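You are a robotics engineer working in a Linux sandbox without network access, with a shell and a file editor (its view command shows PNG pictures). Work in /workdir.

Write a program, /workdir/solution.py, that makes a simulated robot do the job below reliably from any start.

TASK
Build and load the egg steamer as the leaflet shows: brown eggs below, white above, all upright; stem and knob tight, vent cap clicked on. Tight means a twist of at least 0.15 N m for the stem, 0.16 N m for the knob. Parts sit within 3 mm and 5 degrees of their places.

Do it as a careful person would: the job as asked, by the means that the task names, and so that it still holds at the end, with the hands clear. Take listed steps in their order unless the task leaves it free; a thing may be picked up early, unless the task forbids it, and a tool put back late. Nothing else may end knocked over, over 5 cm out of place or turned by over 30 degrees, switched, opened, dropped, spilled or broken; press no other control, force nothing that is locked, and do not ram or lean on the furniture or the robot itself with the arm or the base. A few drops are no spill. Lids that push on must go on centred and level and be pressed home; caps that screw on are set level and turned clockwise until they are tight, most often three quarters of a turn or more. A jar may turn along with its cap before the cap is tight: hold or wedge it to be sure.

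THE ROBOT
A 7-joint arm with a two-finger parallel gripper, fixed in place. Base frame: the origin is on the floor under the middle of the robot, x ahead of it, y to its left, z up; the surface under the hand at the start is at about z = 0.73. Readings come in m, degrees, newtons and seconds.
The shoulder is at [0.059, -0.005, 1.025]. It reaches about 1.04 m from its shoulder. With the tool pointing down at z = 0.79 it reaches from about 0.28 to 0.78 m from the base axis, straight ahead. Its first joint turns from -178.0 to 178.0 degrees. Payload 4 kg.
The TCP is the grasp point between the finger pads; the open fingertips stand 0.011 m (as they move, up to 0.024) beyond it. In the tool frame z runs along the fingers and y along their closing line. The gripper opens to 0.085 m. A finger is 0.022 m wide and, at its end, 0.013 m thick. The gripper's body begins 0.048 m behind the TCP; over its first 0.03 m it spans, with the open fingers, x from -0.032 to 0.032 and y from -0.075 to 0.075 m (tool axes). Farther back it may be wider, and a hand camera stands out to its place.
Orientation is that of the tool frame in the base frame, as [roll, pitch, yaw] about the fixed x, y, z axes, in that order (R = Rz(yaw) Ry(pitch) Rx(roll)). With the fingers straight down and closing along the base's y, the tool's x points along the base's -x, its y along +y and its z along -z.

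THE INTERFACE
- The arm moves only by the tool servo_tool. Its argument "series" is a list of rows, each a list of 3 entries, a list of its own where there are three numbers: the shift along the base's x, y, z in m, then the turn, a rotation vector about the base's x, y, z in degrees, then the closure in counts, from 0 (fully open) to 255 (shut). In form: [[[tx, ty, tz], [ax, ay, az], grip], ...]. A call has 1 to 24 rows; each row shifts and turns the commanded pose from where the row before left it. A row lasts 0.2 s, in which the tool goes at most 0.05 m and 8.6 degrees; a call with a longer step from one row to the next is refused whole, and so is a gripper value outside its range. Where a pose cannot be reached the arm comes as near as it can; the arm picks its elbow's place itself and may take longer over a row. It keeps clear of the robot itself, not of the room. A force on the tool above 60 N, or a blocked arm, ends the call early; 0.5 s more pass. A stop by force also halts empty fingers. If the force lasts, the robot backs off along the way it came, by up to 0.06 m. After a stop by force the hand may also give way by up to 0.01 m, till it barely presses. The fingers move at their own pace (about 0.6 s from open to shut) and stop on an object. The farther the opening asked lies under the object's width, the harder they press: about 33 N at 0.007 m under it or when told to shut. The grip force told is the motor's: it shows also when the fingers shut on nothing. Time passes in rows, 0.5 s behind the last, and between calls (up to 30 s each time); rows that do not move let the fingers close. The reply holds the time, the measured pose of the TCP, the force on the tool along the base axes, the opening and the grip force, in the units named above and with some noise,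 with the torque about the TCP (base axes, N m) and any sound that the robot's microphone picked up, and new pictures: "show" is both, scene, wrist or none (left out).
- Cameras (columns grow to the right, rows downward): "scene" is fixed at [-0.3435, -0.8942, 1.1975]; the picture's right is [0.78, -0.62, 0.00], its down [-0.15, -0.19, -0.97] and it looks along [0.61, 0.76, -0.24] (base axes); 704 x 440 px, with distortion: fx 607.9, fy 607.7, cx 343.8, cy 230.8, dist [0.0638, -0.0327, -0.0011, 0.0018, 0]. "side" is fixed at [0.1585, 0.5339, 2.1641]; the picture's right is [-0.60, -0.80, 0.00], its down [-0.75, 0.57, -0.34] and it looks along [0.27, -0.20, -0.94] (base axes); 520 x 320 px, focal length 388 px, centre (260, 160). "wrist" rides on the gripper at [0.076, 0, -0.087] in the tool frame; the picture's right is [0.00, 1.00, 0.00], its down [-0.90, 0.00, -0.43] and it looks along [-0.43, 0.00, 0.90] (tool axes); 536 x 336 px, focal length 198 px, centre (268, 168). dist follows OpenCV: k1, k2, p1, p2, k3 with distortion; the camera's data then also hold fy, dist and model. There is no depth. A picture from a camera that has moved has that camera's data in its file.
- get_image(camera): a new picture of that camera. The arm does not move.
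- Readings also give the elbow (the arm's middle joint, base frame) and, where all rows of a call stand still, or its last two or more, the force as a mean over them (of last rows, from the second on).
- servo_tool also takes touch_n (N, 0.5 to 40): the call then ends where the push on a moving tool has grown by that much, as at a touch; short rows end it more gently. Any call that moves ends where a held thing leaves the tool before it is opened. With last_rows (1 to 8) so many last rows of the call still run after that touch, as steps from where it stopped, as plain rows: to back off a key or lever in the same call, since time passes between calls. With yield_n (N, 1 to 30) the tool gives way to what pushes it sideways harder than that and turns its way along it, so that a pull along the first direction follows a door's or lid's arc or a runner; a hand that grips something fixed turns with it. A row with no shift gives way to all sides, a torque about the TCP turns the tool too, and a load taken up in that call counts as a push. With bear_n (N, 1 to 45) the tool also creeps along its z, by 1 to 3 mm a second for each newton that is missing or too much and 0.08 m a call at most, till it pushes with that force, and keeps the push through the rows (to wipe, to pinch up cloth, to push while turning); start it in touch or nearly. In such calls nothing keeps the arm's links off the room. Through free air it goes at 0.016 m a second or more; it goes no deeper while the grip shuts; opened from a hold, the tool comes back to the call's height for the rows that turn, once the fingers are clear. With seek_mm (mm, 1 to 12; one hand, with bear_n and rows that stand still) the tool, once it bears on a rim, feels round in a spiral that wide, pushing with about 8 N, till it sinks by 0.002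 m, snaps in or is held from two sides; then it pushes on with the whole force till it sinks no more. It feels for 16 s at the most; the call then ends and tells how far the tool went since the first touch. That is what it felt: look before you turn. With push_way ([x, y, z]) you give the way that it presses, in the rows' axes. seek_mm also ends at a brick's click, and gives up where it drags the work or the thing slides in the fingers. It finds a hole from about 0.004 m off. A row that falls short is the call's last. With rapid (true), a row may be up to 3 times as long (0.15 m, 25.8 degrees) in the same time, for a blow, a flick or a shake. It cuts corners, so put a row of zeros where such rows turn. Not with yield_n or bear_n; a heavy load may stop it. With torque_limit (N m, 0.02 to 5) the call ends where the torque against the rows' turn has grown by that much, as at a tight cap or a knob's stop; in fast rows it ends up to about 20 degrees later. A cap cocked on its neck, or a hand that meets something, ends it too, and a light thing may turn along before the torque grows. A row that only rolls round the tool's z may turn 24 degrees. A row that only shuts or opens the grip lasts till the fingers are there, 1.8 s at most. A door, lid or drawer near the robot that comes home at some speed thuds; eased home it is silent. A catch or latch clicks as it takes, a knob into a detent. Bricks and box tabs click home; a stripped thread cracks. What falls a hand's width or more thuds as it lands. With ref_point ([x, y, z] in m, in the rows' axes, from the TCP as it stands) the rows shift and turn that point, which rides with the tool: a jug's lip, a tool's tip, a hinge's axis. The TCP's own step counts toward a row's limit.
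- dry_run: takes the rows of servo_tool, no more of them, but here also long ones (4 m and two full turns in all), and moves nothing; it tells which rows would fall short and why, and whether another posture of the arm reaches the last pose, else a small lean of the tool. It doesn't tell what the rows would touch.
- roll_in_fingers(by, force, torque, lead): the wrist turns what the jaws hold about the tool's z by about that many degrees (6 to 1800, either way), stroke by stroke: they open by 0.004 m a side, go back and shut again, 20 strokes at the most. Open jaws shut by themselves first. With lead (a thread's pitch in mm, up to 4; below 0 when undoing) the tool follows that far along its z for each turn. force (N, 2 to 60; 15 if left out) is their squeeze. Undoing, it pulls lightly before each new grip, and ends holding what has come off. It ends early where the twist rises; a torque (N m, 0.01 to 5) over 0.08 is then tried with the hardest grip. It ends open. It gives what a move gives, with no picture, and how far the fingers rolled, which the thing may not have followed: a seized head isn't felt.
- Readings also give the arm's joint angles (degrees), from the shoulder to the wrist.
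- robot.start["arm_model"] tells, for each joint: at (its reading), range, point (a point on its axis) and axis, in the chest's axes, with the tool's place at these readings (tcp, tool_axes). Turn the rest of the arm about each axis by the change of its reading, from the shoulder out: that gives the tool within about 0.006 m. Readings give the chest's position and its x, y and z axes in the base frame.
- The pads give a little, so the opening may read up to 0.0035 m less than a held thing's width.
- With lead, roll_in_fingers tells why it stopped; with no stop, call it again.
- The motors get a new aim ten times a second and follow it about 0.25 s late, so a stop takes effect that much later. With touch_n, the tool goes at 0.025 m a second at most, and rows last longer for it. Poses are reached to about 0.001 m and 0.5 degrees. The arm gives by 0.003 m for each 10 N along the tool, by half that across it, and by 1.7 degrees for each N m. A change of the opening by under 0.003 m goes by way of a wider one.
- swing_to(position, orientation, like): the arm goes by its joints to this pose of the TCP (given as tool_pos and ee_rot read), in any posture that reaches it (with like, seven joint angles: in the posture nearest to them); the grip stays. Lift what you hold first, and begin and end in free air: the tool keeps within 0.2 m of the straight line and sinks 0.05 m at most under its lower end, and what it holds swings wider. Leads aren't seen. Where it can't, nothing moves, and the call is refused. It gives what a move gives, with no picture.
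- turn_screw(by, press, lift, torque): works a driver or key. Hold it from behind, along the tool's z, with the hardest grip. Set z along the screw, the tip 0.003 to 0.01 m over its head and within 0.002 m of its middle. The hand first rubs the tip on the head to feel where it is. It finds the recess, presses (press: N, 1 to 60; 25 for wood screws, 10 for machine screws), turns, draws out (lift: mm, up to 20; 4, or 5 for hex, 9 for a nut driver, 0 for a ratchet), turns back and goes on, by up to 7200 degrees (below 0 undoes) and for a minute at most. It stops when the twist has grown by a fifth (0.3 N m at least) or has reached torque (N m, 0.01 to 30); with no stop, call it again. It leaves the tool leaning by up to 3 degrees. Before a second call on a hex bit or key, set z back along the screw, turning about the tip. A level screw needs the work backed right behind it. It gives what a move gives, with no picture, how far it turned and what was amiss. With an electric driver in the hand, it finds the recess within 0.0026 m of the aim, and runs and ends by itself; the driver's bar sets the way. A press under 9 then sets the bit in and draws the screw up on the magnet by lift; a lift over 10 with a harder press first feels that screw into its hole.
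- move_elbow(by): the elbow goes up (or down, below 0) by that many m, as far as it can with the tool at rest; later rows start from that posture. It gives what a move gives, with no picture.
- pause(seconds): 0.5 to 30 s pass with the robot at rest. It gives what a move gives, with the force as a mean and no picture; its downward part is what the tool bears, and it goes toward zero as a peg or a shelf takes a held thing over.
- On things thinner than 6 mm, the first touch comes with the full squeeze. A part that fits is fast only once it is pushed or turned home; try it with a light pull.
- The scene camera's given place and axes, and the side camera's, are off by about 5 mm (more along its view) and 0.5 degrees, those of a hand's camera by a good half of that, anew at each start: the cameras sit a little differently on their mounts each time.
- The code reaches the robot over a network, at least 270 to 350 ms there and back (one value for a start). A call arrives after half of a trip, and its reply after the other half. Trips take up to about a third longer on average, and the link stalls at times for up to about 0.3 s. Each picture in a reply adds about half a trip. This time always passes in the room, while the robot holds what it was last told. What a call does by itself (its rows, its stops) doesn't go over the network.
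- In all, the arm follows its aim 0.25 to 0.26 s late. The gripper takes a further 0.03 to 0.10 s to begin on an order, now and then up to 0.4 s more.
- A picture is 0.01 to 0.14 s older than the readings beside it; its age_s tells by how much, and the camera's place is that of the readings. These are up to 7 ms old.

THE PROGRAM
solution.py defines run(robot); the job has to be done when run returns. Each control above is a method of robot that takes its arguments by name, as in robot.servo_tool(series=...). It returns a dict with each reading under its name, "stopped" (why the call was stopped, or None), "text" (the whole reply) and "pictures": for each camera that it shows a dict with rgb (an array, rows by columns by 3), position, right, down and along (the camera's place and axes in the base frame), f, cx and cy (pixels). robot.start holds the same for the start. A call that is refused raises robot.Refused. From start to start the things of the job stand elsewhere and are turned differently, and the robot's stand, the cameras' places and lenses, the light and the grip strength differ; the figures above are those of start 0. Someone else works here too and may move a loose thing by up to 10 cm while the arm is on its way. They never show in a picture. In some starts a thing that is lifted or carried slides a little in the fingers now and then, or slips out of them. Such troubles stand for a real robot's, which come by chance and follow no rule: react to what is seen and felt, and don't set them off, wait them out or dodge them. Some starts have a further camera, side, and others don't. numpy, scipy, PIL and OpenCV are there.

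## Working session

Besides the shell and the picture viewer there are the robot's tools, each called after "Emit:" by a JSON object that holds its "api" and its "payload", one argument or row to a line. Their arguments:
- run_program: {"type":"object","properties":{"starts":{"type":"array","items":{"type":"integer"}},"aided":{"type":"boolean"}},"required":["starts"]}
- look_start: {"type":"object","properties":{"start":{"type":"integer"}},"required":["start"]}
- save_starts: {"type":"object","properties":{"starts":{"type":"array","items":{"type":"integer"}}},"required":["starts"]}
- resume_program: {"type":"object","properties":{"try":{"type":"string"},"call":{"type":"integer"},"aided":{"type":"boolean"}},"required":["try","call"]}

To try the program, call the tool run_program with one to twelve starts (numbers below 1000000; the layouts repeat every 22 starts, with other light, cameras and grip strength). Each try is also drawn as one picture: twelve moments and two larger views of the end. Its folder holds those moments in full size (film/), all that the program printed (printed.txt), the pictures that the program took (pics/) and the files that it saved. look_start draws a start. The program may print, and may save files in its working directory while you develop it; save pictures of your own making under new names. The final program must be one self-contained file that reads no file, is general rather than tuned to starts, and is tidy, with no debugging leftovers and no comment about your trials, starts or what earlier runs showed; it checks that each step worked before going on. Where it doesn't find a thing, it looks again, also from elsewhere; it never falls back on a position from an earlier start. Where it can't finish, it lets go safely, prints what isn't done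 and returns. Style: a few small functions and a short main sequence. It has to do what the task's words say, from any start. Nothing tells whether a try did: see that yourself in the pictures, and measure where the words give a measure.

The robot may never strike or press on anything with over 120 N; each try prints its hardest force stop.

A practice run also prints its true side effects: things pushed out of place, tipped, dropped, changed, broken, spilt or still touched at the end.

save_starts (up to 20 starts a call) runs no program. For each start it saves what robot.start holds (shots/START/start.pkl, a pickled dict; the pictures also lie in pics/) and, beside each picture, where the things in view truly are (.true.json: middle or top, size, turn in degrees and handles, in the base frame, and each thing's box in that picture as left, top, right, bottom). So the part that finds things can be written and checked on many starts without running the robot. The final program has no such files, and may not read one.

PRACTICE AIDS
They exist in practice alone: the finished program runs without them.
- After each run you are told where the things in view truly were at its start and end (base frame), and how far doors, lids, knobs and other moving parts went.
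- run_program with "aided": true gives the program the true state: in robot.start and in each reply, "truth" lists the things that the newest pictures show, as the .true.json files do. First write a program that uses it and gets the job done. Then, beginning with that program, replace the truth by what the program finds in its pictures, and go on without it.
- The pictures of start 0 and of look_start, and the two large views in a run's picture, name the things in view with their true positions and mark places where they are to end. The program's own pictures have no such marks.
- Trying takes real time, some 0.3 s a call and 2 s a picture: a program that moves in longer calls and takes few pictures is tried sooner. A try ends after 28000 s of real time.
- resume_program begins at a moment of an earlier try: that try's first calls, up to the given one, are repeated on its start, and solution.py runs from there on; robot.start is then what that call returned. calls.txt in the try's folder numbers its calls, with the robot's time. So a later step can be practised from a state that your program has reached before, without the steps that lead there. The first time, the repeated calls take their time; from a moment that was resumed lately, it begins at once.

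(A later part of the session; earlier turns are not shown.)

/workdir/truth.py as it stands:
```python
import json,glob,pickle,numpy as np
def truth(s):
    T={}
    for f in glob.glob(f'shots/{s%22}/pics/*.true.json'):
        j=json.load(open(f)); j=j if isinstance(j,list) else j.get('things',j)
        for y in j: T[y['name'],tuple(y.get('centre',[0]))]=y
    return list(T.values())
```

```bash
cd /workdir && cat src/debug.py && cat resume.py && cat dev.py && ls runs && cat mont.py
```

```text
# ======== development only
import pickle, traceback, time, functools, sys
np.set_printoptions(precision=4, suppress=True, linewidth=220)
_LOG, _OUT, _CELL, _TAG = [], [], [], ['']
def _p(*a):
    c = _CELL[0]; _OUT.append('%6.1f ' % c.arm.reply['t'] + ' '.join(str(x) for x in a))
def _true(thing):
    names = {'rack': 'egg rack', 'pan': 'steamer pan', 'dome': 'steamer dome', 'brown egg': 'large egg', 'white egg': 'large egg'}
    T = [t for t in (_LOG[-1]['truth'] or []) if t['name'] == names.get(thing.kind.name, thing.kind.name)] if _LOG else []
    if not T: return ''
    t = min(T, key=lambda t: np.linalg.norm(np.array(t['centre']) - thing.pos))
    return 'TRUE %s yaw %s tilt %s' % (t['centre'], t['yaw'], t['tilt'])
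def _d(t): return '%s %s tilt %.1f@%.0f yaw %.1f' % (t.kind.name, t.pos.round(4), t.tilt(), bearing(t.axes[:, 2]), bearing(t.axes[:, 0]))
def _state(c):
    T = c.things; ix = lambda t: T.index(t) if t in T else None
    return dict(things=[(t.kind.name, t.pos.copy(), t.axes.copy()) for t in T], built=[ix(t) for t in c.built], held=c.held and ix(c.held),
                in_hand=c.held and (c.held.kind.name, c.in_hand.pos.copy(), c.in_hand.axes.copy()), camera=dict(vars(c.camera)), source=c.source, grip=c.arm.grip)
_STATES = {}
class _Robot:
    def __init__(s, r): s.r, s.start, s.Refused, s.n = r, r.start, r.Refused, 0
    def __getattr__(s, name):
        def call(**kw):
            out = getattr(s.r, name)(**kw); s.n += 1; c = _CELL[0]
            if name == 'get_image':
                p = out['pictures']['wrist']
                _LOG.append(dict(tag=_TAG[0], t=c.arm.reply['t'], pictures={'wrist': {**p, 'rgb': cv2.imencode('.png', p['rgb'])[1]}}, truth=out.get('truth'), pose={k: v for k, v in c.arm.reply.items() if k not in ('pictures', 'truth')}, **_state(c)))
                _p('   pic', len(_LOG) - 1, _TAG[0])
            else:
                ex = [l for l in out['text'].split('\n') if l and l.split(':')[0] not in ('t', 'tool_pos', 'ee_rot', 'contact_force', 'moment', 'width', 'finger_force', 'joint angles', 'elbow', 'chest position', 'chest axes', "joints allow a turn about the tool's z of")]
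                ex = [l.replace('the force on the tool changed by as much as was asked', 'TOUCH').split('; the commanded')[0] for l in ex]
                _p('     #%d' % s.n, name.replace('servo_tool', 'st'), len(kw.get('series', [])), {k: v for k, v in kw.items() if k not in ('series', 'position', 'orientation', 'like')} or '', out['tool_pos'], 'F', out['contact_force'], 'Mz', out['moment'][2], 'w', out['width'], out['finger_force'], 'q', np.round(out['joint angles']).astype(int).tolist(), ex or '')
            return out
        return call
def _wrap(owner, name, after=None):
    f = getattr(owner, name) if isinstance(owner, type) else owner[name]
    @functools.wraps(f)
    def g(*a, **k):
        old = _TAG[0]
        if after is None: _TAG[0] = name; _p('>', name, *[x.kind.name if isinstance(x, Thing) else x.name for x in a if isinstance(x, (Thing, Kind))])
        try: r = f(*a, **k)
        finally: _TAG[0] = old
        if after: after(r, *a, **k)
        return r
    setattr(owner, name, g) if isinstance(owner, type) else owner.__setitem__(name, g)
for _n in ('hunt', 'locate', 'reach', 'recover', 'put_back'): _wrap(Cell, _n)
for _n in ('seat_egg', 'inspect'): _wrap(globals(), _n)
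def _fit(r, things, views, *a, **k):
    who = sys._getframe(2).f_code.co_name
    if who == 'measure': who = sys._getframe(3).f_code.co_name
    if who == 'update' and sys._getframe(4).f_code.co_name == 'locate' and sys._getframe(4).f_locals['thing'] is not things[0]:
        if r[0] > 0.5: return
        who = 'neighbour'
    if who not in ('examine', '<listcomp>'): _p('  fit', who, '%dv %dt' % (len(views), len(things)), 'q %.2f' % r[0], _d(r[1][0]), _true(r[1][0]))
_wrap(globals(), 'fit', _fit)
_wrap(globals(), 'search', lambda r, m, v, k, e, l: e < 0.5 and _p('  search', m[0].kind.name, [_d(x[0]) for x in r]))
_wrap(Cell, 'carried', lambda r, c: sys._getframe(2).f_code.co_name in ('check_hold', 'release') and _p('  held', sys._getframe(2).f_code.co_name, _d(r)))
_wrap(Cell, 'plan_grasp', lambda r, c, t, v: _p('  grasp heading %.0f tilt %.0f' % (wrap(bearing(r[:, 0]) - azimuth(t.pos)), between(r[:, 2], -UP))))
_wrap(Cell, 'plan_place', lambda r, c, s, *a: _p('  place heading %.0f tilt %.0f' % (wrap(bearing(r[1][:, 0]) - azimuth(s[r[0]])), between(r[1][:, 2], -UP)), r[2], 'seat', s[r[0]]))
_init = Cell.__init__
RESUME = None
def _cell(s, robot):
    _CELL[:] = [s]; _init(s, robot)
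    if RESUME:
        K = {k.name: k for k in KINDS}; R = RESUME; A = np.array
        s.things = [Thing(K[n], A(p), A(a)) for n, p, a in R['things']]; s.built = [s.things[i] for i in R['built']]
        vars(s.camera).update({k: A(v, np.float32) if k == 'table_colour' else A(v) for k, v in R['camera'].items()}); s.arm.grip = R['grip']
        del STEPS[:R['step']]
Cell.__init__ = _cell
_attempt = attempt
def attempt(cell, step, *a):
    name = [i for i, s in enumerate(_ALL) if s[1:] == (step, *a) and i not in _STATES and i >= (RESUME['step'] if RESUME else 0)]
    if name:
        _TAG[0] = step.__name__; _p('=== step', name[0], _ALL[name[0]][0], 'after call', cell.arm.robot.n); _STATES[name[0]] = dict(_state(cell), call=cell.arm.robot.n + (RESUME['call'] if RESUME else 0), step=name[0])
    return _attempt(cell, step, *a)
_ALL = list(STEPS)
_print = print
def print(*a): _p('!!', *a); _print('%.0f' % _CELL[0].arm.reply['t'], *[str(x)[:90] for x in a])
_run = run
def run(robot):
    t0 = time.time()
    try: _run(_Robot(robot))
    except Exception: _p(traceback.format_exc()); _print(traceback.format_exc()[-700:])
    open('trace.txt', 'w').write('\n'.join(_OUT)); pickle.dump(_LOG, open('log.pkl', 'wb')); pickle.dump(_STATES, open('states.pkl', 'wb')); _print('wall %.0f' % (time.time() - t0))
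"""python3 resume.py RUN STEP : appends the saved state to solution.py and prints the call number"""
import pickle,glob,sys,numpy as np
f=glob.glob(f'runs/{sys.argv[1]}*/states.pkl')[0];S=pickle.load(open(f,'rb'))[int(sys.argv[2])]
def plain(x):
    if isinstance(x,dict): return {k:plain(v) for k,v in x.items()}
    if isinstance(x,(list,tuple)): return [plain(v) for v in x]
    return x.tolist() if hasattr(x,'tolist') else x
open('solution.py','a').write('RESUME = %r\n'%plain(S));print(f,'call',S['call'])
import pickle,glob,sys,time
from dataclasses import dataclass
for f in ('arm','shapes','vision','job'): exec(compile(open(f'src/{f}.py').read(),f'src/{f}.py','exec'))
from mont import mont
from truth import truth
np.set_printoptions(precision=4,suppress=True,linewidth=200)
def pose_of(r): return np.array(r['tool_pos']),Rotation.from_euler('xyz',r['ee_rot'],degrees=True).as_matrix()
def mkview(r,cam):
    p,R=pose_of(r['pose']);v=View(r['pictures']['wrist'],cam,[p+b@R.T for b in finger_pieces(r['pose']['width'])]);v.reply=r;return v
def loadlog(f,cam=None):
    cam=cam or Camera();L=pickle.load(open(f,'rb'))
    V=[]
    for t,r in L:
        v=mkview(r,cam);v.tag=t;V.append(v)
    return cam,V
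def table_colour(cam,V,racks):
    S=[]
    for v in V:
        for c in racks:
            px=v.project(lathe((0.1,0),at=np.r_[c[:2],cam.table]));S.append(sample(v.rgb,px)[sample(v.clear,px)>0.99])
    cam.table_colour=np.median(np.vstack(S),0)
    for v in V:v.sort_colours()
def draw(v,things=(),scale=3,edges=True):
    im=cv2.resize(v.rgb[:,:,::-1].astype(np.uint8),None,fx=scale,fy=scale,interpolation=cv2.INTER_CUBIC)
    for t in things:
        for p in v.project(t.place(outline(v,t)[0])):
            if abs(p).max()<2000: cv2.circle(im,tuple(((p+.5)*scale).astype(int)),1,(255,0,0),-1)
        if edges:
            for p in find_edges(v,t,1.5)[2]: cv2.circle(im,tuple(((p+.5)*scale).astype(int)),1,(0,0,255),-1)
    return im
def crop(v,t,r,size=300,edges=True):
    c=t.place(np.mean(t.kind.bodies[0],0));u=v.project(c);d=((c-v.pos)@v.axes)[2];h=r/d*v.focal;k=size/2/h
    im=cv2.warpAffine(v.rgb[:,:,::-1].astype(np.uint8),np.array([[k,0,size/2-u[0]*k],[0,k,size/2-u[1]*k]]),(size,size),flags=cv2.INTER_CUBIC)
    for P,col in ((v.project(t.place(outline(v,t)[0])),(255,0,0)),(find_edges(v,t,1.5)[2] if edges else [],(0,0,255))):
        for p in P: cv2.circle(im,tuple(((p-u)*k+size/2).round().astype(int)),1,col,-1)
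    return im
NAME={'rack':'egg rack','pan':'steamer pan','dome':'steamer dome','brown egg':'large egg','white egg':'large egg'}
def trues(s,kind): return [t for t in truth(s) if t['name']==NAME.get(kind.name,kind.name)]
def nearest_true(s,t): return min(trues(s,t.kind),key=lambda x:np.linalg.norm(np.array(x['centre'][:2])-t.pos[:2]))
FILES=sorted(glob.glob('runs/01[56]_*/log.pkl'))
def calibrated(f,verbose=False):
    s=int(f.split('start')[1].split('/')[0]);cam,V=loadlog(f)
    S=[v for v in V if v.tag in('wide','survey')]
    B=blobs(RACK,S,[.2,0],.9);table_colour(cam,V,B[:2])
    q,rack=examine(RACK,S,min(B[:2],key=lambda p:np.hypot(*p[:2])))
    C=[v for v in V if v.tag=='cal']
    q2=fit(rack,C+S,[.01,.01,.01,0,0,5],(8,5,3,2,1.5,1.5),cam);cam.table=rack.pos[2]
    if verbose: print(s,len(B),round(q,2),round(q2,2),(cam.shift*1000).round(1),cam.turn.round(2),'rack err',((rack.pos-nearest_true(s,rack)['centre']+.011*UP)*1000).round(1))
    return s,cam,V
KBY={k.name:k for k in KINDS}
def load(run,cam=None,only=None):
    """debug log -> list of views; each has .reply (dict), .things, .built, .held as at that time"""
    f=glob.glob(f'runs/{run}*/log.pkl')[0];V=[]
    for i,r in enumerate(pickle.load(open(f,'rb'))):
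        if only is not None and i not in only: V.append(None);continue
        p=r['pictures']['wrist'];p['rgb']=cv2.imdecode(p['rgb'],1)
        c=cam
        if c is None: c=Camera();vars(c).update(r['camera'])
        v=mkview(r,c);v.tag=r['tag'];v.things=[Thing(KBY[t[0]],t[1],t[2]) for t in r['things']]
        v.built=[v.things[i] for i in r['built']] if 'built' in r else [t for t,u in zip(v.things,r['things']) if u[3]]
        v.held=None
        if r['in_hand']:
            P,R=pose_of(r['pose']);n,a,b=r['in_hand'];v.held=Thing(KBY[n],P+R@a,R@b)
            del v.things[r['held'] if 'held' in r else [u[4] for u in r['things']].index(True)]
        V.append(v)
    return V
def bgr(v): return v.rgb[:,:,::-1].astype(np.uint8)
def desc(t): return '%s %s tilt %.1f@%.0f yaw %.1f' % (t.kind.name, t.pos.round(4), t.tilt(), bearing(t.axes[:, 2]), bearing(t.axes[:, 0]))
def true_of(v,t):
    T=[u for u in v.reply['truth'] or [] if u['name']==NAME.get(t.kind.name,t.kind.name)]
    return min(T,key=lambda u:np.linalg.norm(np.array(u['centre'])-t.pos)) if T else None
def fake_cell(cam,things=(),built=()):
    c=Cell.__new__(Cell);c.camera=cam;c.things=list(things);c.built=list(built);c.overview=[];c.held=None;return c
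003_start18
004_start18
005_start18
006_start18
007_start18
008_start18
009_start18
010_start18
011_start18
012_start18
013_start0
013_start1
013_start14
013_start5
013_start6
013_start7
015_start23
016_start22
016_start24
016_start27
016_start28
016_start29
016_start32
016_start35
016_start36
016_start40
016_start43
017_start22
018_start22
019_start22
020_start22
021_start22
import cv2,numpy as np,sys
def mont(ims,cols,out,labels=None,scale=1):
    ims=[cv2.resize(i,None,fx=scale,fy=scale,interpolation=cv2.INTER_CUBIC) if scale!=1 else i.copy() for i in ims]
    h=max(i.shape[0] for i in ims);w=max(i.shape[1] for i in ims)
    rows=(len(ims)+cols-1)//cols
    M=np.zeros((rows*h,cols*w,3),np.uint8)
    for k,i in enumerate(ims):
        if labels: cv2.putText(i,str(labels[k]),(3,14),0,0.5,(0,255,255),1)
        M[k//cols*h:k//cols*h+i.shape[0],k%cols*w:k%cols*w+i.shape[1]]=i
    cv2.imwrite(out,M)
```

Emit:
{"api": "run_program", "payload": {
  "starts": [45,46,47,48,49,50,51,58],
  "aided": true
}}

```text
start 45: the program ran to its end; ended at 244 s after 105 calls; force stops 0; side effects: none; picture: runs/022_start45/film.png
truly, at the start (base frame, m): steamer pan middle [0.563, 0.116, 0.757], turned -94.0 degrees; egg rack middle [0.816, 0.478, 0.741], turned -30.0 degrees; egg rack middle [0.786, 0.233, 0.741], turned -92.0 degrees; large egg middle [0.471, 0.588, 0.758], turned -90.0 degrees; large egg middle [0.46, 0.45, 0.758], turned -179.0 degrees; large egg middle [0.548, 0.385, 0.765], turned -96.0 degrees; large egg middle [0.541, 0.322, 0.765], turned -96.0 degrees; large egg middle [0.539, 0.606, 0.758], turned 113.0 degrees; large egg middle [0.641, 0.582, 0.758], turned 0.0 degrees; large egg middle [0.611, 0.378, 0.765], turned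 -96.0 degrees; large egg middle [0.444, 0.53, 0.751], turned 79.0 degrees; steamer dome middle [0.71, -0.146, 0.81], turned -7.0 degrees; stem middle [0.738, 0.008, 0.769], turned -150.0 degrees; knob middle [0.524, -0.058, 0.74], turned -152.0 degrees; vent cap middle [0.555, -0.133, 0.737], turned -52.0 degrees; egg holder middle [0.583, 0.413, 0.74], turned -96.0 degrees
truly, at the end (base frame, m): steamer pan middle [0.563, 0.116, 0.757], turned -94.0 degrees; egg rack middle [0.816, 0.478, 0.741], turned -30.0 degrees; egg rack middle [0.785, 0.233, 0.741], turned -92.0 degrees; large egg middle [0.471, 0.588, 0.758], turned -90.0 degrees; large egg middle [0.46, 0.45, 0.758], turned -179.0 degrees; large egg middle [0.548, 0.385, 0.765], turned -96.0 degrees; large egg middle [0.541, 0.322, 0.765], turned -96.0 degrees; large egg middle [0.539, 0.606, 0.758], turned 113.0 degrees; large egg middle [0.641, 0.582, 0.758], turned 0.0 degrees; large egg middle [0.611, 0.378, 0.765], turned -96.0 degrees; large egg middle [0.444, 0.53, 0.751], turned 79.0 degrees; steamer dome middle [0.71, -0.146, 0.81], turned -7.0 degrees; stem middle [0.738, 0.008, 0.769], turned -150.0 degrees; knob middle [0.524, -0.058, 0.74], turned -152.0 degrees; vent cap middle [0.555, -0.133, 0.737], turned -52.0 degrees; leaflet middle [0.985, 0.085, 0.863], turned -90.0 degrees
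159 the pan is not where it was; trying again
182 the pan is not where it was; trying again
205 the pan is not where it was; trying again
228 the pan is not where it was; giving up
228 Not done: lower rack, lining up the lower rack, stem, tightening the stem, brown eggs, upper rack, l
wall 326

start 46: the program ran to its end; ended at 1627 s after 734 calls; force stops 0; side effects: none; picture: runs/022_start46/film.png
truly, at the start (base frame, m): steamer pan middle [0.538, 0.08, 0.757], turned -90.0 degrees; egg rack middle [0.8, 0.421, 0.741], turned -9.0 degrees; egg rack middle [0.713, 0.215, 0.741], turned -90.0 degrees; large egg middle [0.392, 0.437, 0.758], turned 167.0 degrees; large egg middle [0.481, 0.382, 0.765], turned -85.0 degrees; large egg middle [0.411, 0.247, 0.758], turned -96.0 degrees; large egg middle [0.493, 0.257, 0.765], turned -85.0 degrees; large egg middle [0.541, 0.527, 0.758], turned -120.0 degrees; large egg middle [0.545, 0.388, 0.765], turned -85.0 degrees; large egg middle [0.551, 0.325, 0.765], turned -85.0 degrees; large egg middle [0.557, 0.263, 0.765], turned -85.0 degrees; steamer dome middle [0.621, -0.185, 0.81], turned -123.0 degrees; stem middle [0.441, -0.23, 0.769], turned 34.0 degrees; knob middle [0.404, 0.004, 0.74], turned -89.0 degrees; vent cap middle [0.44, -0.124, 0.737], turned 11.0 degrees
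truly, at the end (base frame, m): steamer pan middle [0.539, 0.08, 0.757], turned -90.0 degrees; egg rack middle [0.539, 0.081, 0.828], turned -92.0 degrees; egg rack middle [0.538, 0.081, 0.761], turned 0.0 degrees; large egg middle [0.5, 0.119, 0.767], turned 124.0 degrees; large egg middle [0.5, 0.043, 0.767], turned 124.0 degrees; large egg middle [0.576, 0.042, 0.768], turned -126.0 degrees; large egg middle [0.576, 0.119, 0.767], turned -79.0 degrees; large egg middle [0.575, 0.042, 0.835], turned 119.0 degrees; large egg middle [0.499, 0.045, 0.835], turned -87.0 degrees; large egg middle [0.502, 0.121, 0.835], turned 170.0 degrees; large egg middle [0.579, 0.118, 0.834], turned -81.0 degrees; steamer dome middle [0.539, 0.08, 0.832], turned -33.0 degrees; stem middle [0.539, 0.08, 0.811], turned 112.0 degrees; knob middle [0.539, 0.08, 0.849], turned -8.0 degrees; vent cap middle [0.539, 0.08, 0.912], turned 100.0 degrees; egg holder middle [0.517, 0.351, 0.74], turned -84.0 degrees
138 the rack is not where it was; trying again
wall 1999

start 47: the program ran to its end; ended at 1700 s after 756 calls; force stops 0; side effects: es dome on the floor; picture: runs/022_start47/film.png
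truly, at the start (base frame, m): steamer pan middle [0.488, 0.13, 0.757], turned -90.0 degrees; egg rack middle [0.714, 0.526, 0.741], turned 120.0 degrees; egg rack middle [0.669, 0.261, 0.741], turned -89.0 degrees; large egg middle [0.429, 0.504, 0.765], turned -91.0 degrees; large egg middle [0.515, 0.587, 0.758], turned 40.0 degrees; large egg middle [0.428, 0.378, 0.765], turned -91.0 degrees; large egg middle [0.427, 0.315, 0.765], turned -91.0 degrees; large egg middle [0.359, 0.42, 0.758], turned 2.0 degrees; large egg middle [0.492, 0.441, 0.765], turned -91.0 degrees; large egg middle [0.492, 0.378, 0.765], turned -91.0 degrees; large egg middle [0.491, 0.315, 0.765], turned -91.0 degrees; steamer dome middle [0.596, -0.17, 0.81], turned 180.0 degrees; stem middle [0.36, 0.032, 0.769], turned 69.0 degrees; knob middle [0.409, -0.121, 0.74], turned -1.0 degrees; vent cap middle [0.534, -0.036, 0.737], turned -129.0 degrees; red checked towel middle [0.461, -0.374, 0.75]
truly, at the end (base frame, m): steamer pan middle [0.488, 0.127, 0.757], turned -91.0 degrees; egg rack middle [0.488, 0.126, 0.828], turned -2.0 degrees; egg rack middle [0.487, 0.128, 0.761], turned 179.0 degrees; large egg middle [0.45, 0.166, 0.767], turned -34.0 degrees; large egg middle [0.449, 0.09, 0.768], turned 4.0 degrees; large egg middle [0.525, 0.089, 0.767], turned -169.0 degrees; large egg middle [0.526, 0.165, 0.767], turned -102.0 degrees; large egg middle [0.525, 0.087, 0.835], turned 114.0 degrees; large egg middle [0.449, 0.089, 0.835], turned -94.0 degrees; large egg middle [0.451, 0.166, 0.835], turned -19.0 degrees; large egg middle [0.527, 0.164, 0.835], turned -87.0 degrees; steamer dome middle [-0.053, 0.419, 0.076], turned 16.0 degrees; stem middle [0.488, 0.127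, 0.811], turned 148.0 degrees; knob middle [0.488, 0.127, 0.849], turned 58.0 degrees; vent cap middle [0.534, -0.036, 0.737], turned -129.0 degrees; leaflet middle [0.888, 0.062, 0.863], turned -85.0 degrees
1549 the dome did not come to rest in its place; trying again
1624 the dome did not come to rest in its place; trying again
1630 the arm was stopped (stopped in row 18: the held thing left the tool; the commanded pose i
1696 not found: dome; giving up
1700 Not done: dome, vent cap, pressing the vent cap home
wall 2265

start 48: the program ran to its end; ended at 1758 s after 788 calls; force stops 0; side effects: none; picture: runs/022_start48/film.png
truly, at the start (base frame, m): steamer pan middle [0.519, 0.094, 0.757], turned -88.0 degrees; egg rack middle [0.722, 0.45, 0.741], turned 70.0 degrees; egg rack middle [0.751, 0.115, 0.741], turned -93.0 degrees; large egg middle [0.471, 0.464, 0.765], turned -90.0 degrees; large egg middle [0.412, 0.475, 0.758], turned -176.0 degrees; large egg middle [0.471, 0.338, 0.765], turned -90.0 degrees; large egg middle [0.471, 0.275, 0.765], turned -90.0 degrees; large egg middle [0.533, 0.536, 0.758], turned -97.0 degrees; large egg middle [0.535, 0.401, 0.765], turned -90.0 degrees; large egg middle [0.398, 0.341, 0.758], turned 108.0 degrees; large egg middle [0.535, 0.275, 0.765], turned -90.0 degrees; steamer dome middle [0.69, -0.178, 0.81], turned 106.0 degrees; stem middle [0.491, -0.088, 0.769], turned 39.0 degrees; knob middle [0.547, -0.115, 0.74], turned 2.0 degrees; vent cap middle [0.448, -0.178, 0.737], turned 175.0 degrees; washing basket middle [0.563, -0.42, 0.755], turned -90.0 degrees
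truly, at the end (base frame, m): steamer pan middle [0.519, 0.094, 0.757], turned -88.0 degrees; egg rack middle [0.52, 0.094, 0.828], turned 91.0 degrees; egg rack middle [0.519, 0.094, 0.761], turned 2.0 degrees; large egg middle [0.483, 0.054, 0.767], turned 82.0 degrees; large egg middle [0.556, 0.134, 0.768], turned -96.0 degrees; large egg middle [0.559, 0.058, 0.767], turned 172.0 degrees; large egg middle [0.48, 0.131, 0.768], turned -97.0 degrees; large egg middle [0.557, 0.134, 0.835], turned 167.0 degrees; large egg middle [0.559, 0.057, 0.835], turned -179.0 degrees; large egg middle [0.481, 0.132, 0.835], turned -130.0 degrees; large egg middle [0.483, 0.055, 0.835], turned -82.0 degrees; steamer dome middle [0.52, 0.095, 0.832], turned -159.0 degrees; stem middle [0.519, 0.094, 0.811], turned 124.0 degrees; knob middle [0.519, 0.094, 0.849], turned 142.0 degrees; vent cap middle [0.52, 0.095, 0.912], turned -93.0 degrees; egg holder middle [0.502, 0.37, 0.74], turned -88.0 degrees
726 the rack has left the fingers; trying again
1358 the white egg is not where it was; trying again
wall 2187

start 49: the program ran to its end; ended at 1701 s after 761 calls; force stops 0; side effects: none; picture: runs/022_start49/film.png
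truly, at the start (base frame, m): steamer pan middle [0.431, 0.089, 0.757], turned -91.0 degrees; egg rack middle [0.622, 0.424, 0.741], turned 68.0 degrees; egg rack middle [0.652, 0.203, 0.741], turned -91.0 degrees; large egg middle [0.386, 0.456, 0.765], turned -87.0 degrees; large egg middle [0.39, 0.393, 0.765], turned -87.0 degrees; large egg middle [0.393, 0.33, 0.765], turned -87.0 degrees; large egg middle [0.31, 0.302, 0.758], turned -137.0 degrees; large egg middle [0.45, 0.459, 0.765], turned -87.0 degrees; large egg middle [0.453, 0.396, 0.765], turned -87.0 degrees; large egg middle [0.449, 0.53, 0.758], turned -2.0 degrees; large egg middle [0.46, 0.27, 0.765], turned -87.0 degrees; steamer dome middle [0.583, -0.168, 0.81], turned 90.0 degrees; stem middle [0.367, -0.258, 0.769], turned 80.0 degrees; knob middle [0.372, -0.14, 0.74], turned -3.0 degrees; vent cap middle [0.504, -0.296, 0.737], turned 31.0 degrees; egg holder middle [0.423, 0.363, 0.74], turned -87.0 degrees
truly, at the end (base frame, m): steamer pan middle [0.429, 0.09, 0.757], turned -91.0 degrees; egg rack middle [0.429, 0.091, 0.828], turned -1.0 degrees; egg rack middle [0.428, 0.09, 0.761], turned 0.0 degrees; large egg middle [0.39, 0.052, 0.767], turned 124.0 degrees; large egg middle [0.39, 0.128, 0.767], turned -101.0 degrees; large egg middle [0.467, 0.128, 0.768], turned -102.0 degrees; large egg middle [0.466, 0.052, 0.768], turned -136.0 degrees; large egg middle [0.391, 0.129, 0.835], turned -163.0 degrees; large egg middle [0.467, 0.052, 0.835], turned -41.0 degrees; large egg middle [0.391, 0.053, 0.835], turned -42.0 degrees; large egg middle [0.468, 0.129, 0.835], turned -81.0 degrees; steamer dome middle [0.427, 0.09, 0.832], turned 179.0 degrees; stem middle [0.429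, 0.09, 0.811], turned 23.0 degrees; knob middle [0.429, 0.09, 0.849], turned 61.0 degrees; vent cap middle [0.427, 0.09, 0.912], turned -120.0 degrees; egg holder middle [0.42, 0.362, 0.74], turned -87.0 degrees
wall 2012

start 50: the program ran to its end; ended at 1811 s after 823 calls; force stops 0; side effects: none; picture: runs/022_start50/film.png
truly, at the start (base frame, m): steamer pan middle [0.474, 0.112, 0.757], turned -84.0 degrees; egg rack middle [0.684, 0.508, 0.741], turned -91.0 degrees; egg rack middle [0.686, 0.221, 0.741], turned -91.0 degrees; large egg middle [0.47, 0.582, 0.758], turned 103.0 degrees; large egg middle [0.622, 0.367, 0.758], turned -127.0 degrees; large egg middle [0.421, 0.389, 0.765], turned -90.0 degrees; large egg middle [0.362, 0.308, 0.758], turned 33.0 degrees; large egg middle [0.549, 0.554, 0.758], turned -14.0 degrees; large egg middle [0.354, 0.534, 0.758], turned 145.0 degrees; large egg middle [0.485, 0.389, 0.765], turned -90.0 degrees; large egg middle [0.485, 0.326, 0.765], turned -90.0 degrees; steamer dome middle [0.688, -0.153, 0.81], turned 82.0 degrees; stem middle [0.408, -0.057, 0.769], turned 44.0 degrees; knob middle [0.381, -0.175, 0.74], turned 96.0 degrees; vent cap middle [0.455, -0.183, 0.737], turned 129.0 degrees; egg holder middle [0.453, 0.42, 0.74], turned -90.0 degrees
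truly, at the end (base frame, m): steamer pan middle [0.473, 0.112, 0.757], turned -84.0 degrees; egg rack middle [0.473, 0.112, 0.828], turned -175.0 degrees; egg rack middle [0.473, 0.112, 0.761], turned -84.0 degrees; large egg middle [0.44, 0.069, 0.768], turned -116.0 degrees; large egg middle [0.431, 0.145, 0.768], turned 93.0 degrees; large egg middle [0.516, 0.078, 0.767], turned 62.0 degrees; large egg middle [0.438, 0.071, 0.835], turned -12.0 degrees; large egg middle [0.432, 0.147, 0.835], turned 85.0 degrees; large egg middle [0.508, 0.154, 0.834], turned -29.0 degrees; large egg middle [0.515, 0.077, 0.834], turned -51.0 degrees; steamer dome middle [0.473, 0.111, 0.832], turned 178.0 degrees; stem middle [0.473, 0.112, 0.811], turned 129.0 degrees; knob middle [0.473, 0.112, 0.849], turned -179.0 degrees; vent cap middle [0.472, 0.111, 0.913], turned -135.0 degrees; egg holder middle [0.453, 0.418, 0.74], turned -90.0 degrees
171 the fingers did not get the rack; trying again
wall 2109

start 51: the program ran to its end; ended at 1754 s after 782 calls; force stops 0; side effects: none; picture: runs/022_start51/film.png
truly, at the start (base frame, m): steamer pan middle [0.459, 0.107, 0.757], turned -93.0 degrees; egg rack middle [0.776, 0.486, 0.741], turned -83.0 degrees; egg rack middle [0.663, 0.265, 0.741], turned -90.0 degrees; large egg middle [0.421, 0.514, 0.765], turned -90.0 degrees; large egg middle [0.421, 0.451, 0.765], turned -90.0 degrees; large egg middle [0.361, 0.494, 0.758], turned -172.0 degrees; large egg middle [0.421, 0.325, 0.765], turned -90.0 degrees; large egg middle [0.597, 0.463, 0.751], turned -79.0 degrees; large egg middle [0.434, 0.591, 0.758], turned 156.0 degrees; large egg middle [0.609, 0.555, 0.758], turned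 -148.0 degrees; large egg middle [0.485, 0.325, 0.765], turned -90.0 degrees; steamer dome middle [0.615, -0.151, 0.81], turned -163.0 degrees; stem middle [0.617, 0.108, 0.769], turned -34.0 degrees; knob middle [0.449, -0.16, 0.74], turned -9.0 degrees; vent cap middle [0.398, -0.068, 0.737], turned -163.0 degrees; egg holder middle [0.453, 0.42, 0.74], turned -90.0 degrees
truly, at the end (base frame, m): steamer pan middle [0.459, 0.108, 0.757], turned -93.0 degrees; egg rack middle [0.458, 0.108, 0.828], turned 178.0 degrees; egg rack middle [0.458, 0.108, 0.761], turned 177.0 degrees; large egg middle [0.422, 0.148, 0.767], turned -36.0 degrees; large egg middle [0.495, 0.068, 0.768], turned 150.0 degrees; large egg middle [0.498, 0.144, 0.768], turned 62.0 degrees; large egg middle [0.418, 0.071, 0.767], turned -59.0 degrees; large egg middle [0.494, 0.069, 0.835], turned -12.0 degrees; large egg middle [0.421, 0.148, 0.835], turned -9.0 degrees; large egg middle [0.418, 0.072, 0.835], turned -121.0 degrees; large egg middle [0.497, 0.145, 0.835], turned -71.0 degrees; steamer dome middle [0.458, 0.109, 0.832], turned -31.0 degrees; stem middle [0.459, 0.108, 0.811], turned 29.0 degrees; knob middle [0.459, 0.108, 0.849], turned 64.0 degrees; vent cap middle [0.458, 0.109, 0.912], turned -76.0 degrees; egg holder middle [0.452, 0.419, 0.74], turned -90.0 degrees
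452 the arm was stopped (stopped in row 2: the held thing left the tool; the commanded pose is
wall 2045

start 58: the program ran to its end; ended at 1834 s after 845 calls; force stops 0; side effects: none; picture: runs/022_start58/film.png
truly, at the start (base frame, m): steamer pan middle [0.294, -0.311, 0.757], turned -139.0 degrees; egg rack middle [0.766, -0.275, 0.741], turned 69.0 degrees; egg rack middle [0.515, -0.352, 0.741], turned -135.0 degrees; large egg middle [0.601, -0.136, 0.758], turned 30.0 degrees; large egg middle [0.542, 0.069, 0.758], turned -102.0 degrees; large egg middle [0.422, -0.092, 0.765], turned -132.0 degrees; large egg middle [0.401, -0.469, 0.758], turned 7.0 degrees; large egg middle [0.554, -0.042, 0.765], turned -132.0 degrees; large egg middle [0.511, -0.088, 0.765], turned -132.0 degrees; large egg middle [0.662, -0.045, 0.758], turned 143.0 degrees; large egg middle [0.469, -0.135, 0.765], turned 37.0 degrees; steamer dome middle [0.236, -0.627, 0.81], turned -148.0 degrees; stem middle [-0.01, -0.557, 0.769], turned -115.0 degrees; knob middle [0.108, -0.48, 0.74], turned -70.0 degrees; vent cap middle [-0.008, -0.488, 0.737], turned -93.0 degrees; egg holder middle [0.466, -0.09, 0.74], turned -132.0 degrees
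truly, at the end (base frame, m): steamer pan middle [0.293, -0.311, 0.757], turned -139.0 degrees; egg rack middle [0.293, -0.311, 0.828], turned -49.0 degrees; egg rack middle [0.292, -0.31, 0.761], turned -139.0 degrees; large egg middle [0.239, -0.307, 0.768], turned -168.0 degrees; large egg middle [0.346, -0.314, 0.768], turned -28.0 degrees; large egg middle [0.289, -0.364, 0.768], turned 155.0 degrees; large egg middle [0.296, -0.257, 0.768], turned -159.0 degrees; large egg middle [0.347, -0.314, 0.835], turned -123.0 degrees; large egg middle [0.29, -0.365, 0.835], turned 95.0 degrees; large egg middle [0.297, -0.257, 0.834], turned 142.0 degrees; large egg middle [0.239, -0.308, 0.835], turned -47.0 degrees; steamer dome middle [0.292, -0.312, 0.832], turned -77.0 degrees; stem middle [0.293, -0.311, 0.811], turned -129.0 degrees; knob middle [0.293, -0.311, 0.849], turned -54.0 degrees; vent cap middle [0.292, -0.312, 0.912], turned -52.0 degrees; egg holder middle [0.464, -0.091, 0.74], turned -132.0 degrees
798 the brown egg is not where it was; trying again
827 the brown egg is not where it was; trying again
1342 the white egg has left the fingers; trying again
wall 2217
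```

View /workdir/runs/022_start46/film.png

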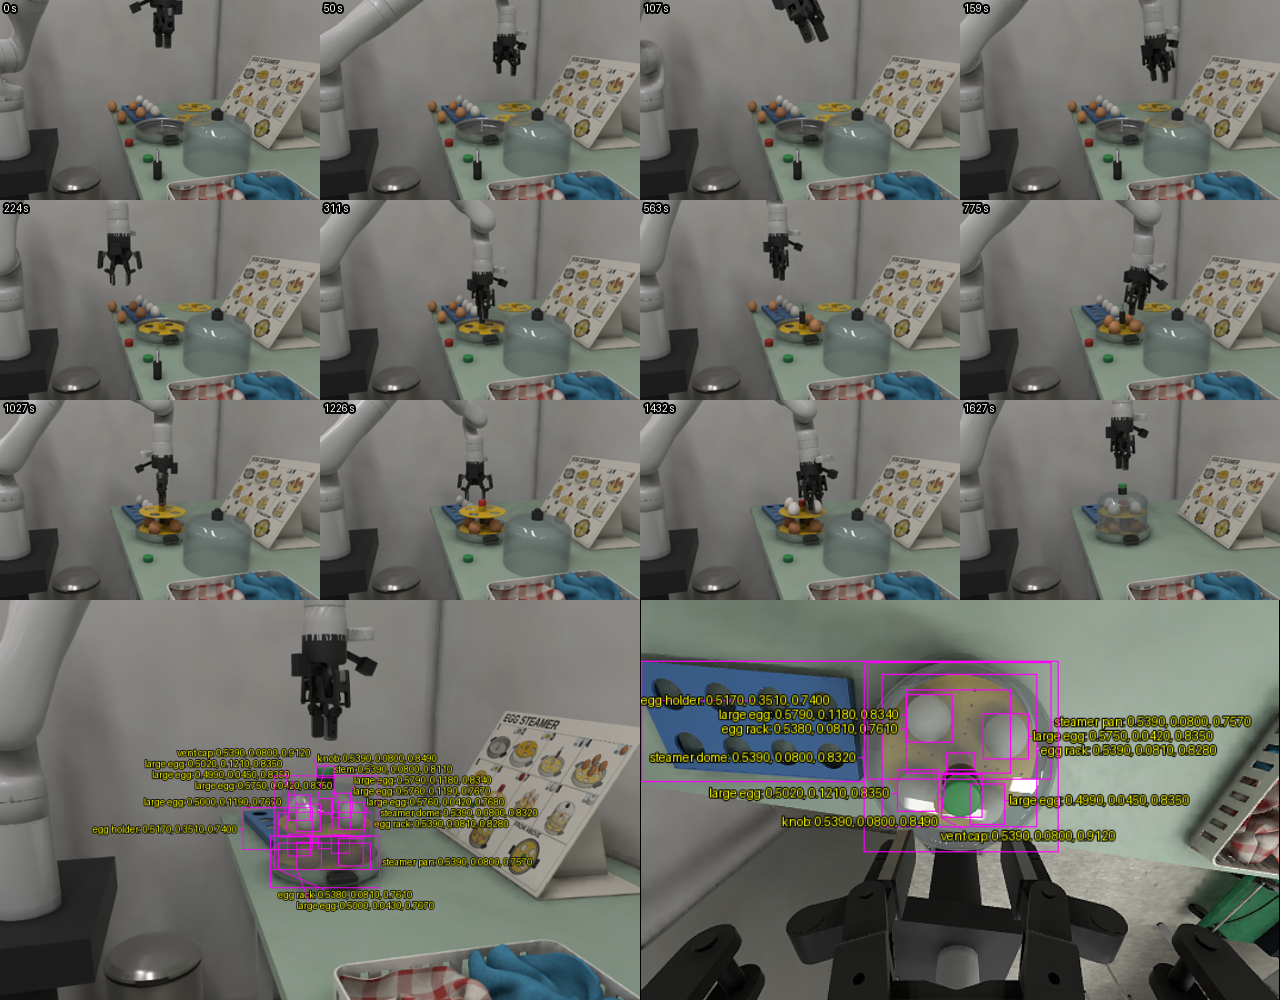

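```bash
cd /workdir; cp -r src src_v3; sed 's/ q \[[^]]*\]//' runs/022_start45/trace.txt | grep -v '#' | tail -60 | cut -c1-200
```

```text
  98.4    pic 13 hunt
 102.6    pic 14 hunt
 106.8    pic 15 hunt
 106.8 === step 1 lower rack after call 44
 106.8 > locate pan
 113.3    pic 16 locate
 117.7    pic 17 locate
 117.7   fit update 2v 1t q 0.55 pan [0.5623 0.1149 0.7299] tilt 0.0@0 yaw 86.3 TRUE [0.563, 0.116, 0.757] yaw -94.0 tilt 0
 117.7 > locate rack
 123.5    pic 18 locate
 128.0    pic 19 locate
 128.0   fit update 2v 1t q 0.94 rack [0.7864 0.2319 0.7298] tilt 0.0@0 yaw -2.5 TRUE [0.786, 0.233, 0.741] yaw -92.0 tilt 0
 128.0   grasp heading -18 tilt 20
 128.0 > reach rack
 139.3    pic 20 reach
 139.3   fit confirm 1v 1t q 0.85 rack [0.7863 0.232  0.7298] tilt 0.0@0 yaw -2.5 TRUE [0.786, 0.233, 0.741] yaw -92.0 tilt 0
 139.3   fit confirm 3v 1t q 0.91 rack [0.7863 0.2319 0.73  ] tilt 0.0@0 yaw -2.5 TRUE [0.786, 0.233, 0.741] yaw -92.0 tilt 0
 148.9   place heading 76 tilt 20 1.0 seat [0.5623 0.1149 0.7499]
 159.4    pic 21 set_on
 159.4   held check_hold rack [0.3303 0.0745 0.939 ] tilt 0.2@27 yaw 86.4
 159.4   fit check_hold 1v 1t q 0.72 rack [0.33   0.0751 0.9394] tilt 0.5@87 yaw 86.1 TRUE [0.33, 0.076, 0.95] yaw -4.0 tilt 0
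 159.4   fit confirm 1v 1t q 0.35 pan [0.5618 0.1148 0.7299] tilt 0.0@0 yaw 86.3 TRUE [0.563, 0.116, 0.757] yaw -94.0 tilt 0
 159.4 !! the pan is not where it was; trying again
 159.4 > recover
 159.4 > locate pan
 166.7    pic 22 locate
 173.4    pic 23 locate
 173.4   fit update 2v 1t q 0.45 pan [0.5627 0.1148 0.7297] tilt 0.0@0 yaw 86.1 TRUE [0.563, 0.116, 0.757] yaw -94.0 tilt 0
 173.4   place heading 76 tilt 20 1.0 seat [0.5627 0.1148 0.7497]
 182.1    pic 24 set_on
 182.1   held check_hold rack [0.3313 0.0747 0.9398] tilt 0.0@40 yaw 85.8
 182.1   fit check_hold 1v 1t q 0.72 rack [0.3314 0.0743 0.9398] tilt 0.2@-128 yaw 85.8 TRUE [0.332, 0.075, 0.95] yaw -4.0 tilt 0
 182.1   fit confirm 1v 1t q 0.35 pan [0.5619 0.1149 0.7297] tilt 0.0@0 yaw 86.1 TRUE [0.563, 0.116, 0.757] yaw -94.0 tilt 0
 182.1 !! the pan is not where it was; trying again
 182.1 > recover
 182.1 > locate pan
 189.3    pic 25 locate
 196.1    pic 26 locate
 196.1   fit update 2v 1t q 0.43 pan [0.5628 0.1149 0.7296] tilt 0.0@0 yaw 86.1 TRUE [0.563, 0.116, 0.757] yaw -94.0 tilt 0
 196.1   place heading 76 tilt 20 1.0 seat [0.5628 0.1149 0.7496]
 204.8    pic 27 set_on
 204.8   held check_hold rack [0.3312 0.0737 0.9404] tilt 0.2@-148 yaw 85.8
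 204.8   fit check_hold 1v 1t q 0.74 rack [0.3313 0.0738 0.9403] tilt 0.1@142 yaw 85.7 TRUE [0.332, 0.074, 0.951] yaw -4.0 tilt 0
 204.8   fit confirm 1v 1t q 0.34 pan [0.5619 0.1148 0.7296] tilt 0.0@0 yaw 86.1 TRUE [0.563, 0.116, 0.757] yaw -94.0 tilt 0
 204.8 !! the pan is not where it was; trying again
 204.8 > recover
 204.8 > locate pan
 212.0    pic 28 locate
 219.1    pic 29 locate
 219.1   fit update 2v 1t q 0.46 pan [0.5626 0.1147 0.7295] tilt 0.0@0 yaw 86.4 TRUE [0.563, 0.116, 0.757] yaw -94.0 tilt 0
 219.1   place heading 76 tilt 20 1.0 seat [0.5626 0.1147 0.7495]
 227.8    pic 30 set_on
 227.8   held check_hold rack [0.3306 0.0729 0.9398] tilt 0.1@-136 yaw 86.1
 227.8   fit check_hold 1v 1t q 0.72 rack [0.3308 0.0728 0.94  ] tilt 0.1@-134 yaw 86.2 TRUE [0.331, 0.073, 0.951] yaw -4.0 tilt 0
 227.8   fit confirm 1v 1t q 0.36 pan [0.5621 0.115  0.7295] tilt 0.0@0 yaw 86.4 TRUE [0.563, 0.116, 0.757] yaw -94.0 tilt 0
 227.8 !! the pan is not where it was; giving up
 227.8 > recover
 227.8 !! Not done: lower rack, lining up the lower rack, stem, tightening the stem, brown eggs, upper rack, lining up the upper rack, knob, tightening the knob, white eggs, dome, vent cap, pressing t
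 227.8 > put_back
 240.7   held release rack [0.7846 0.2335 0.7306] tilt 0.5@46 yaw -2.4
```

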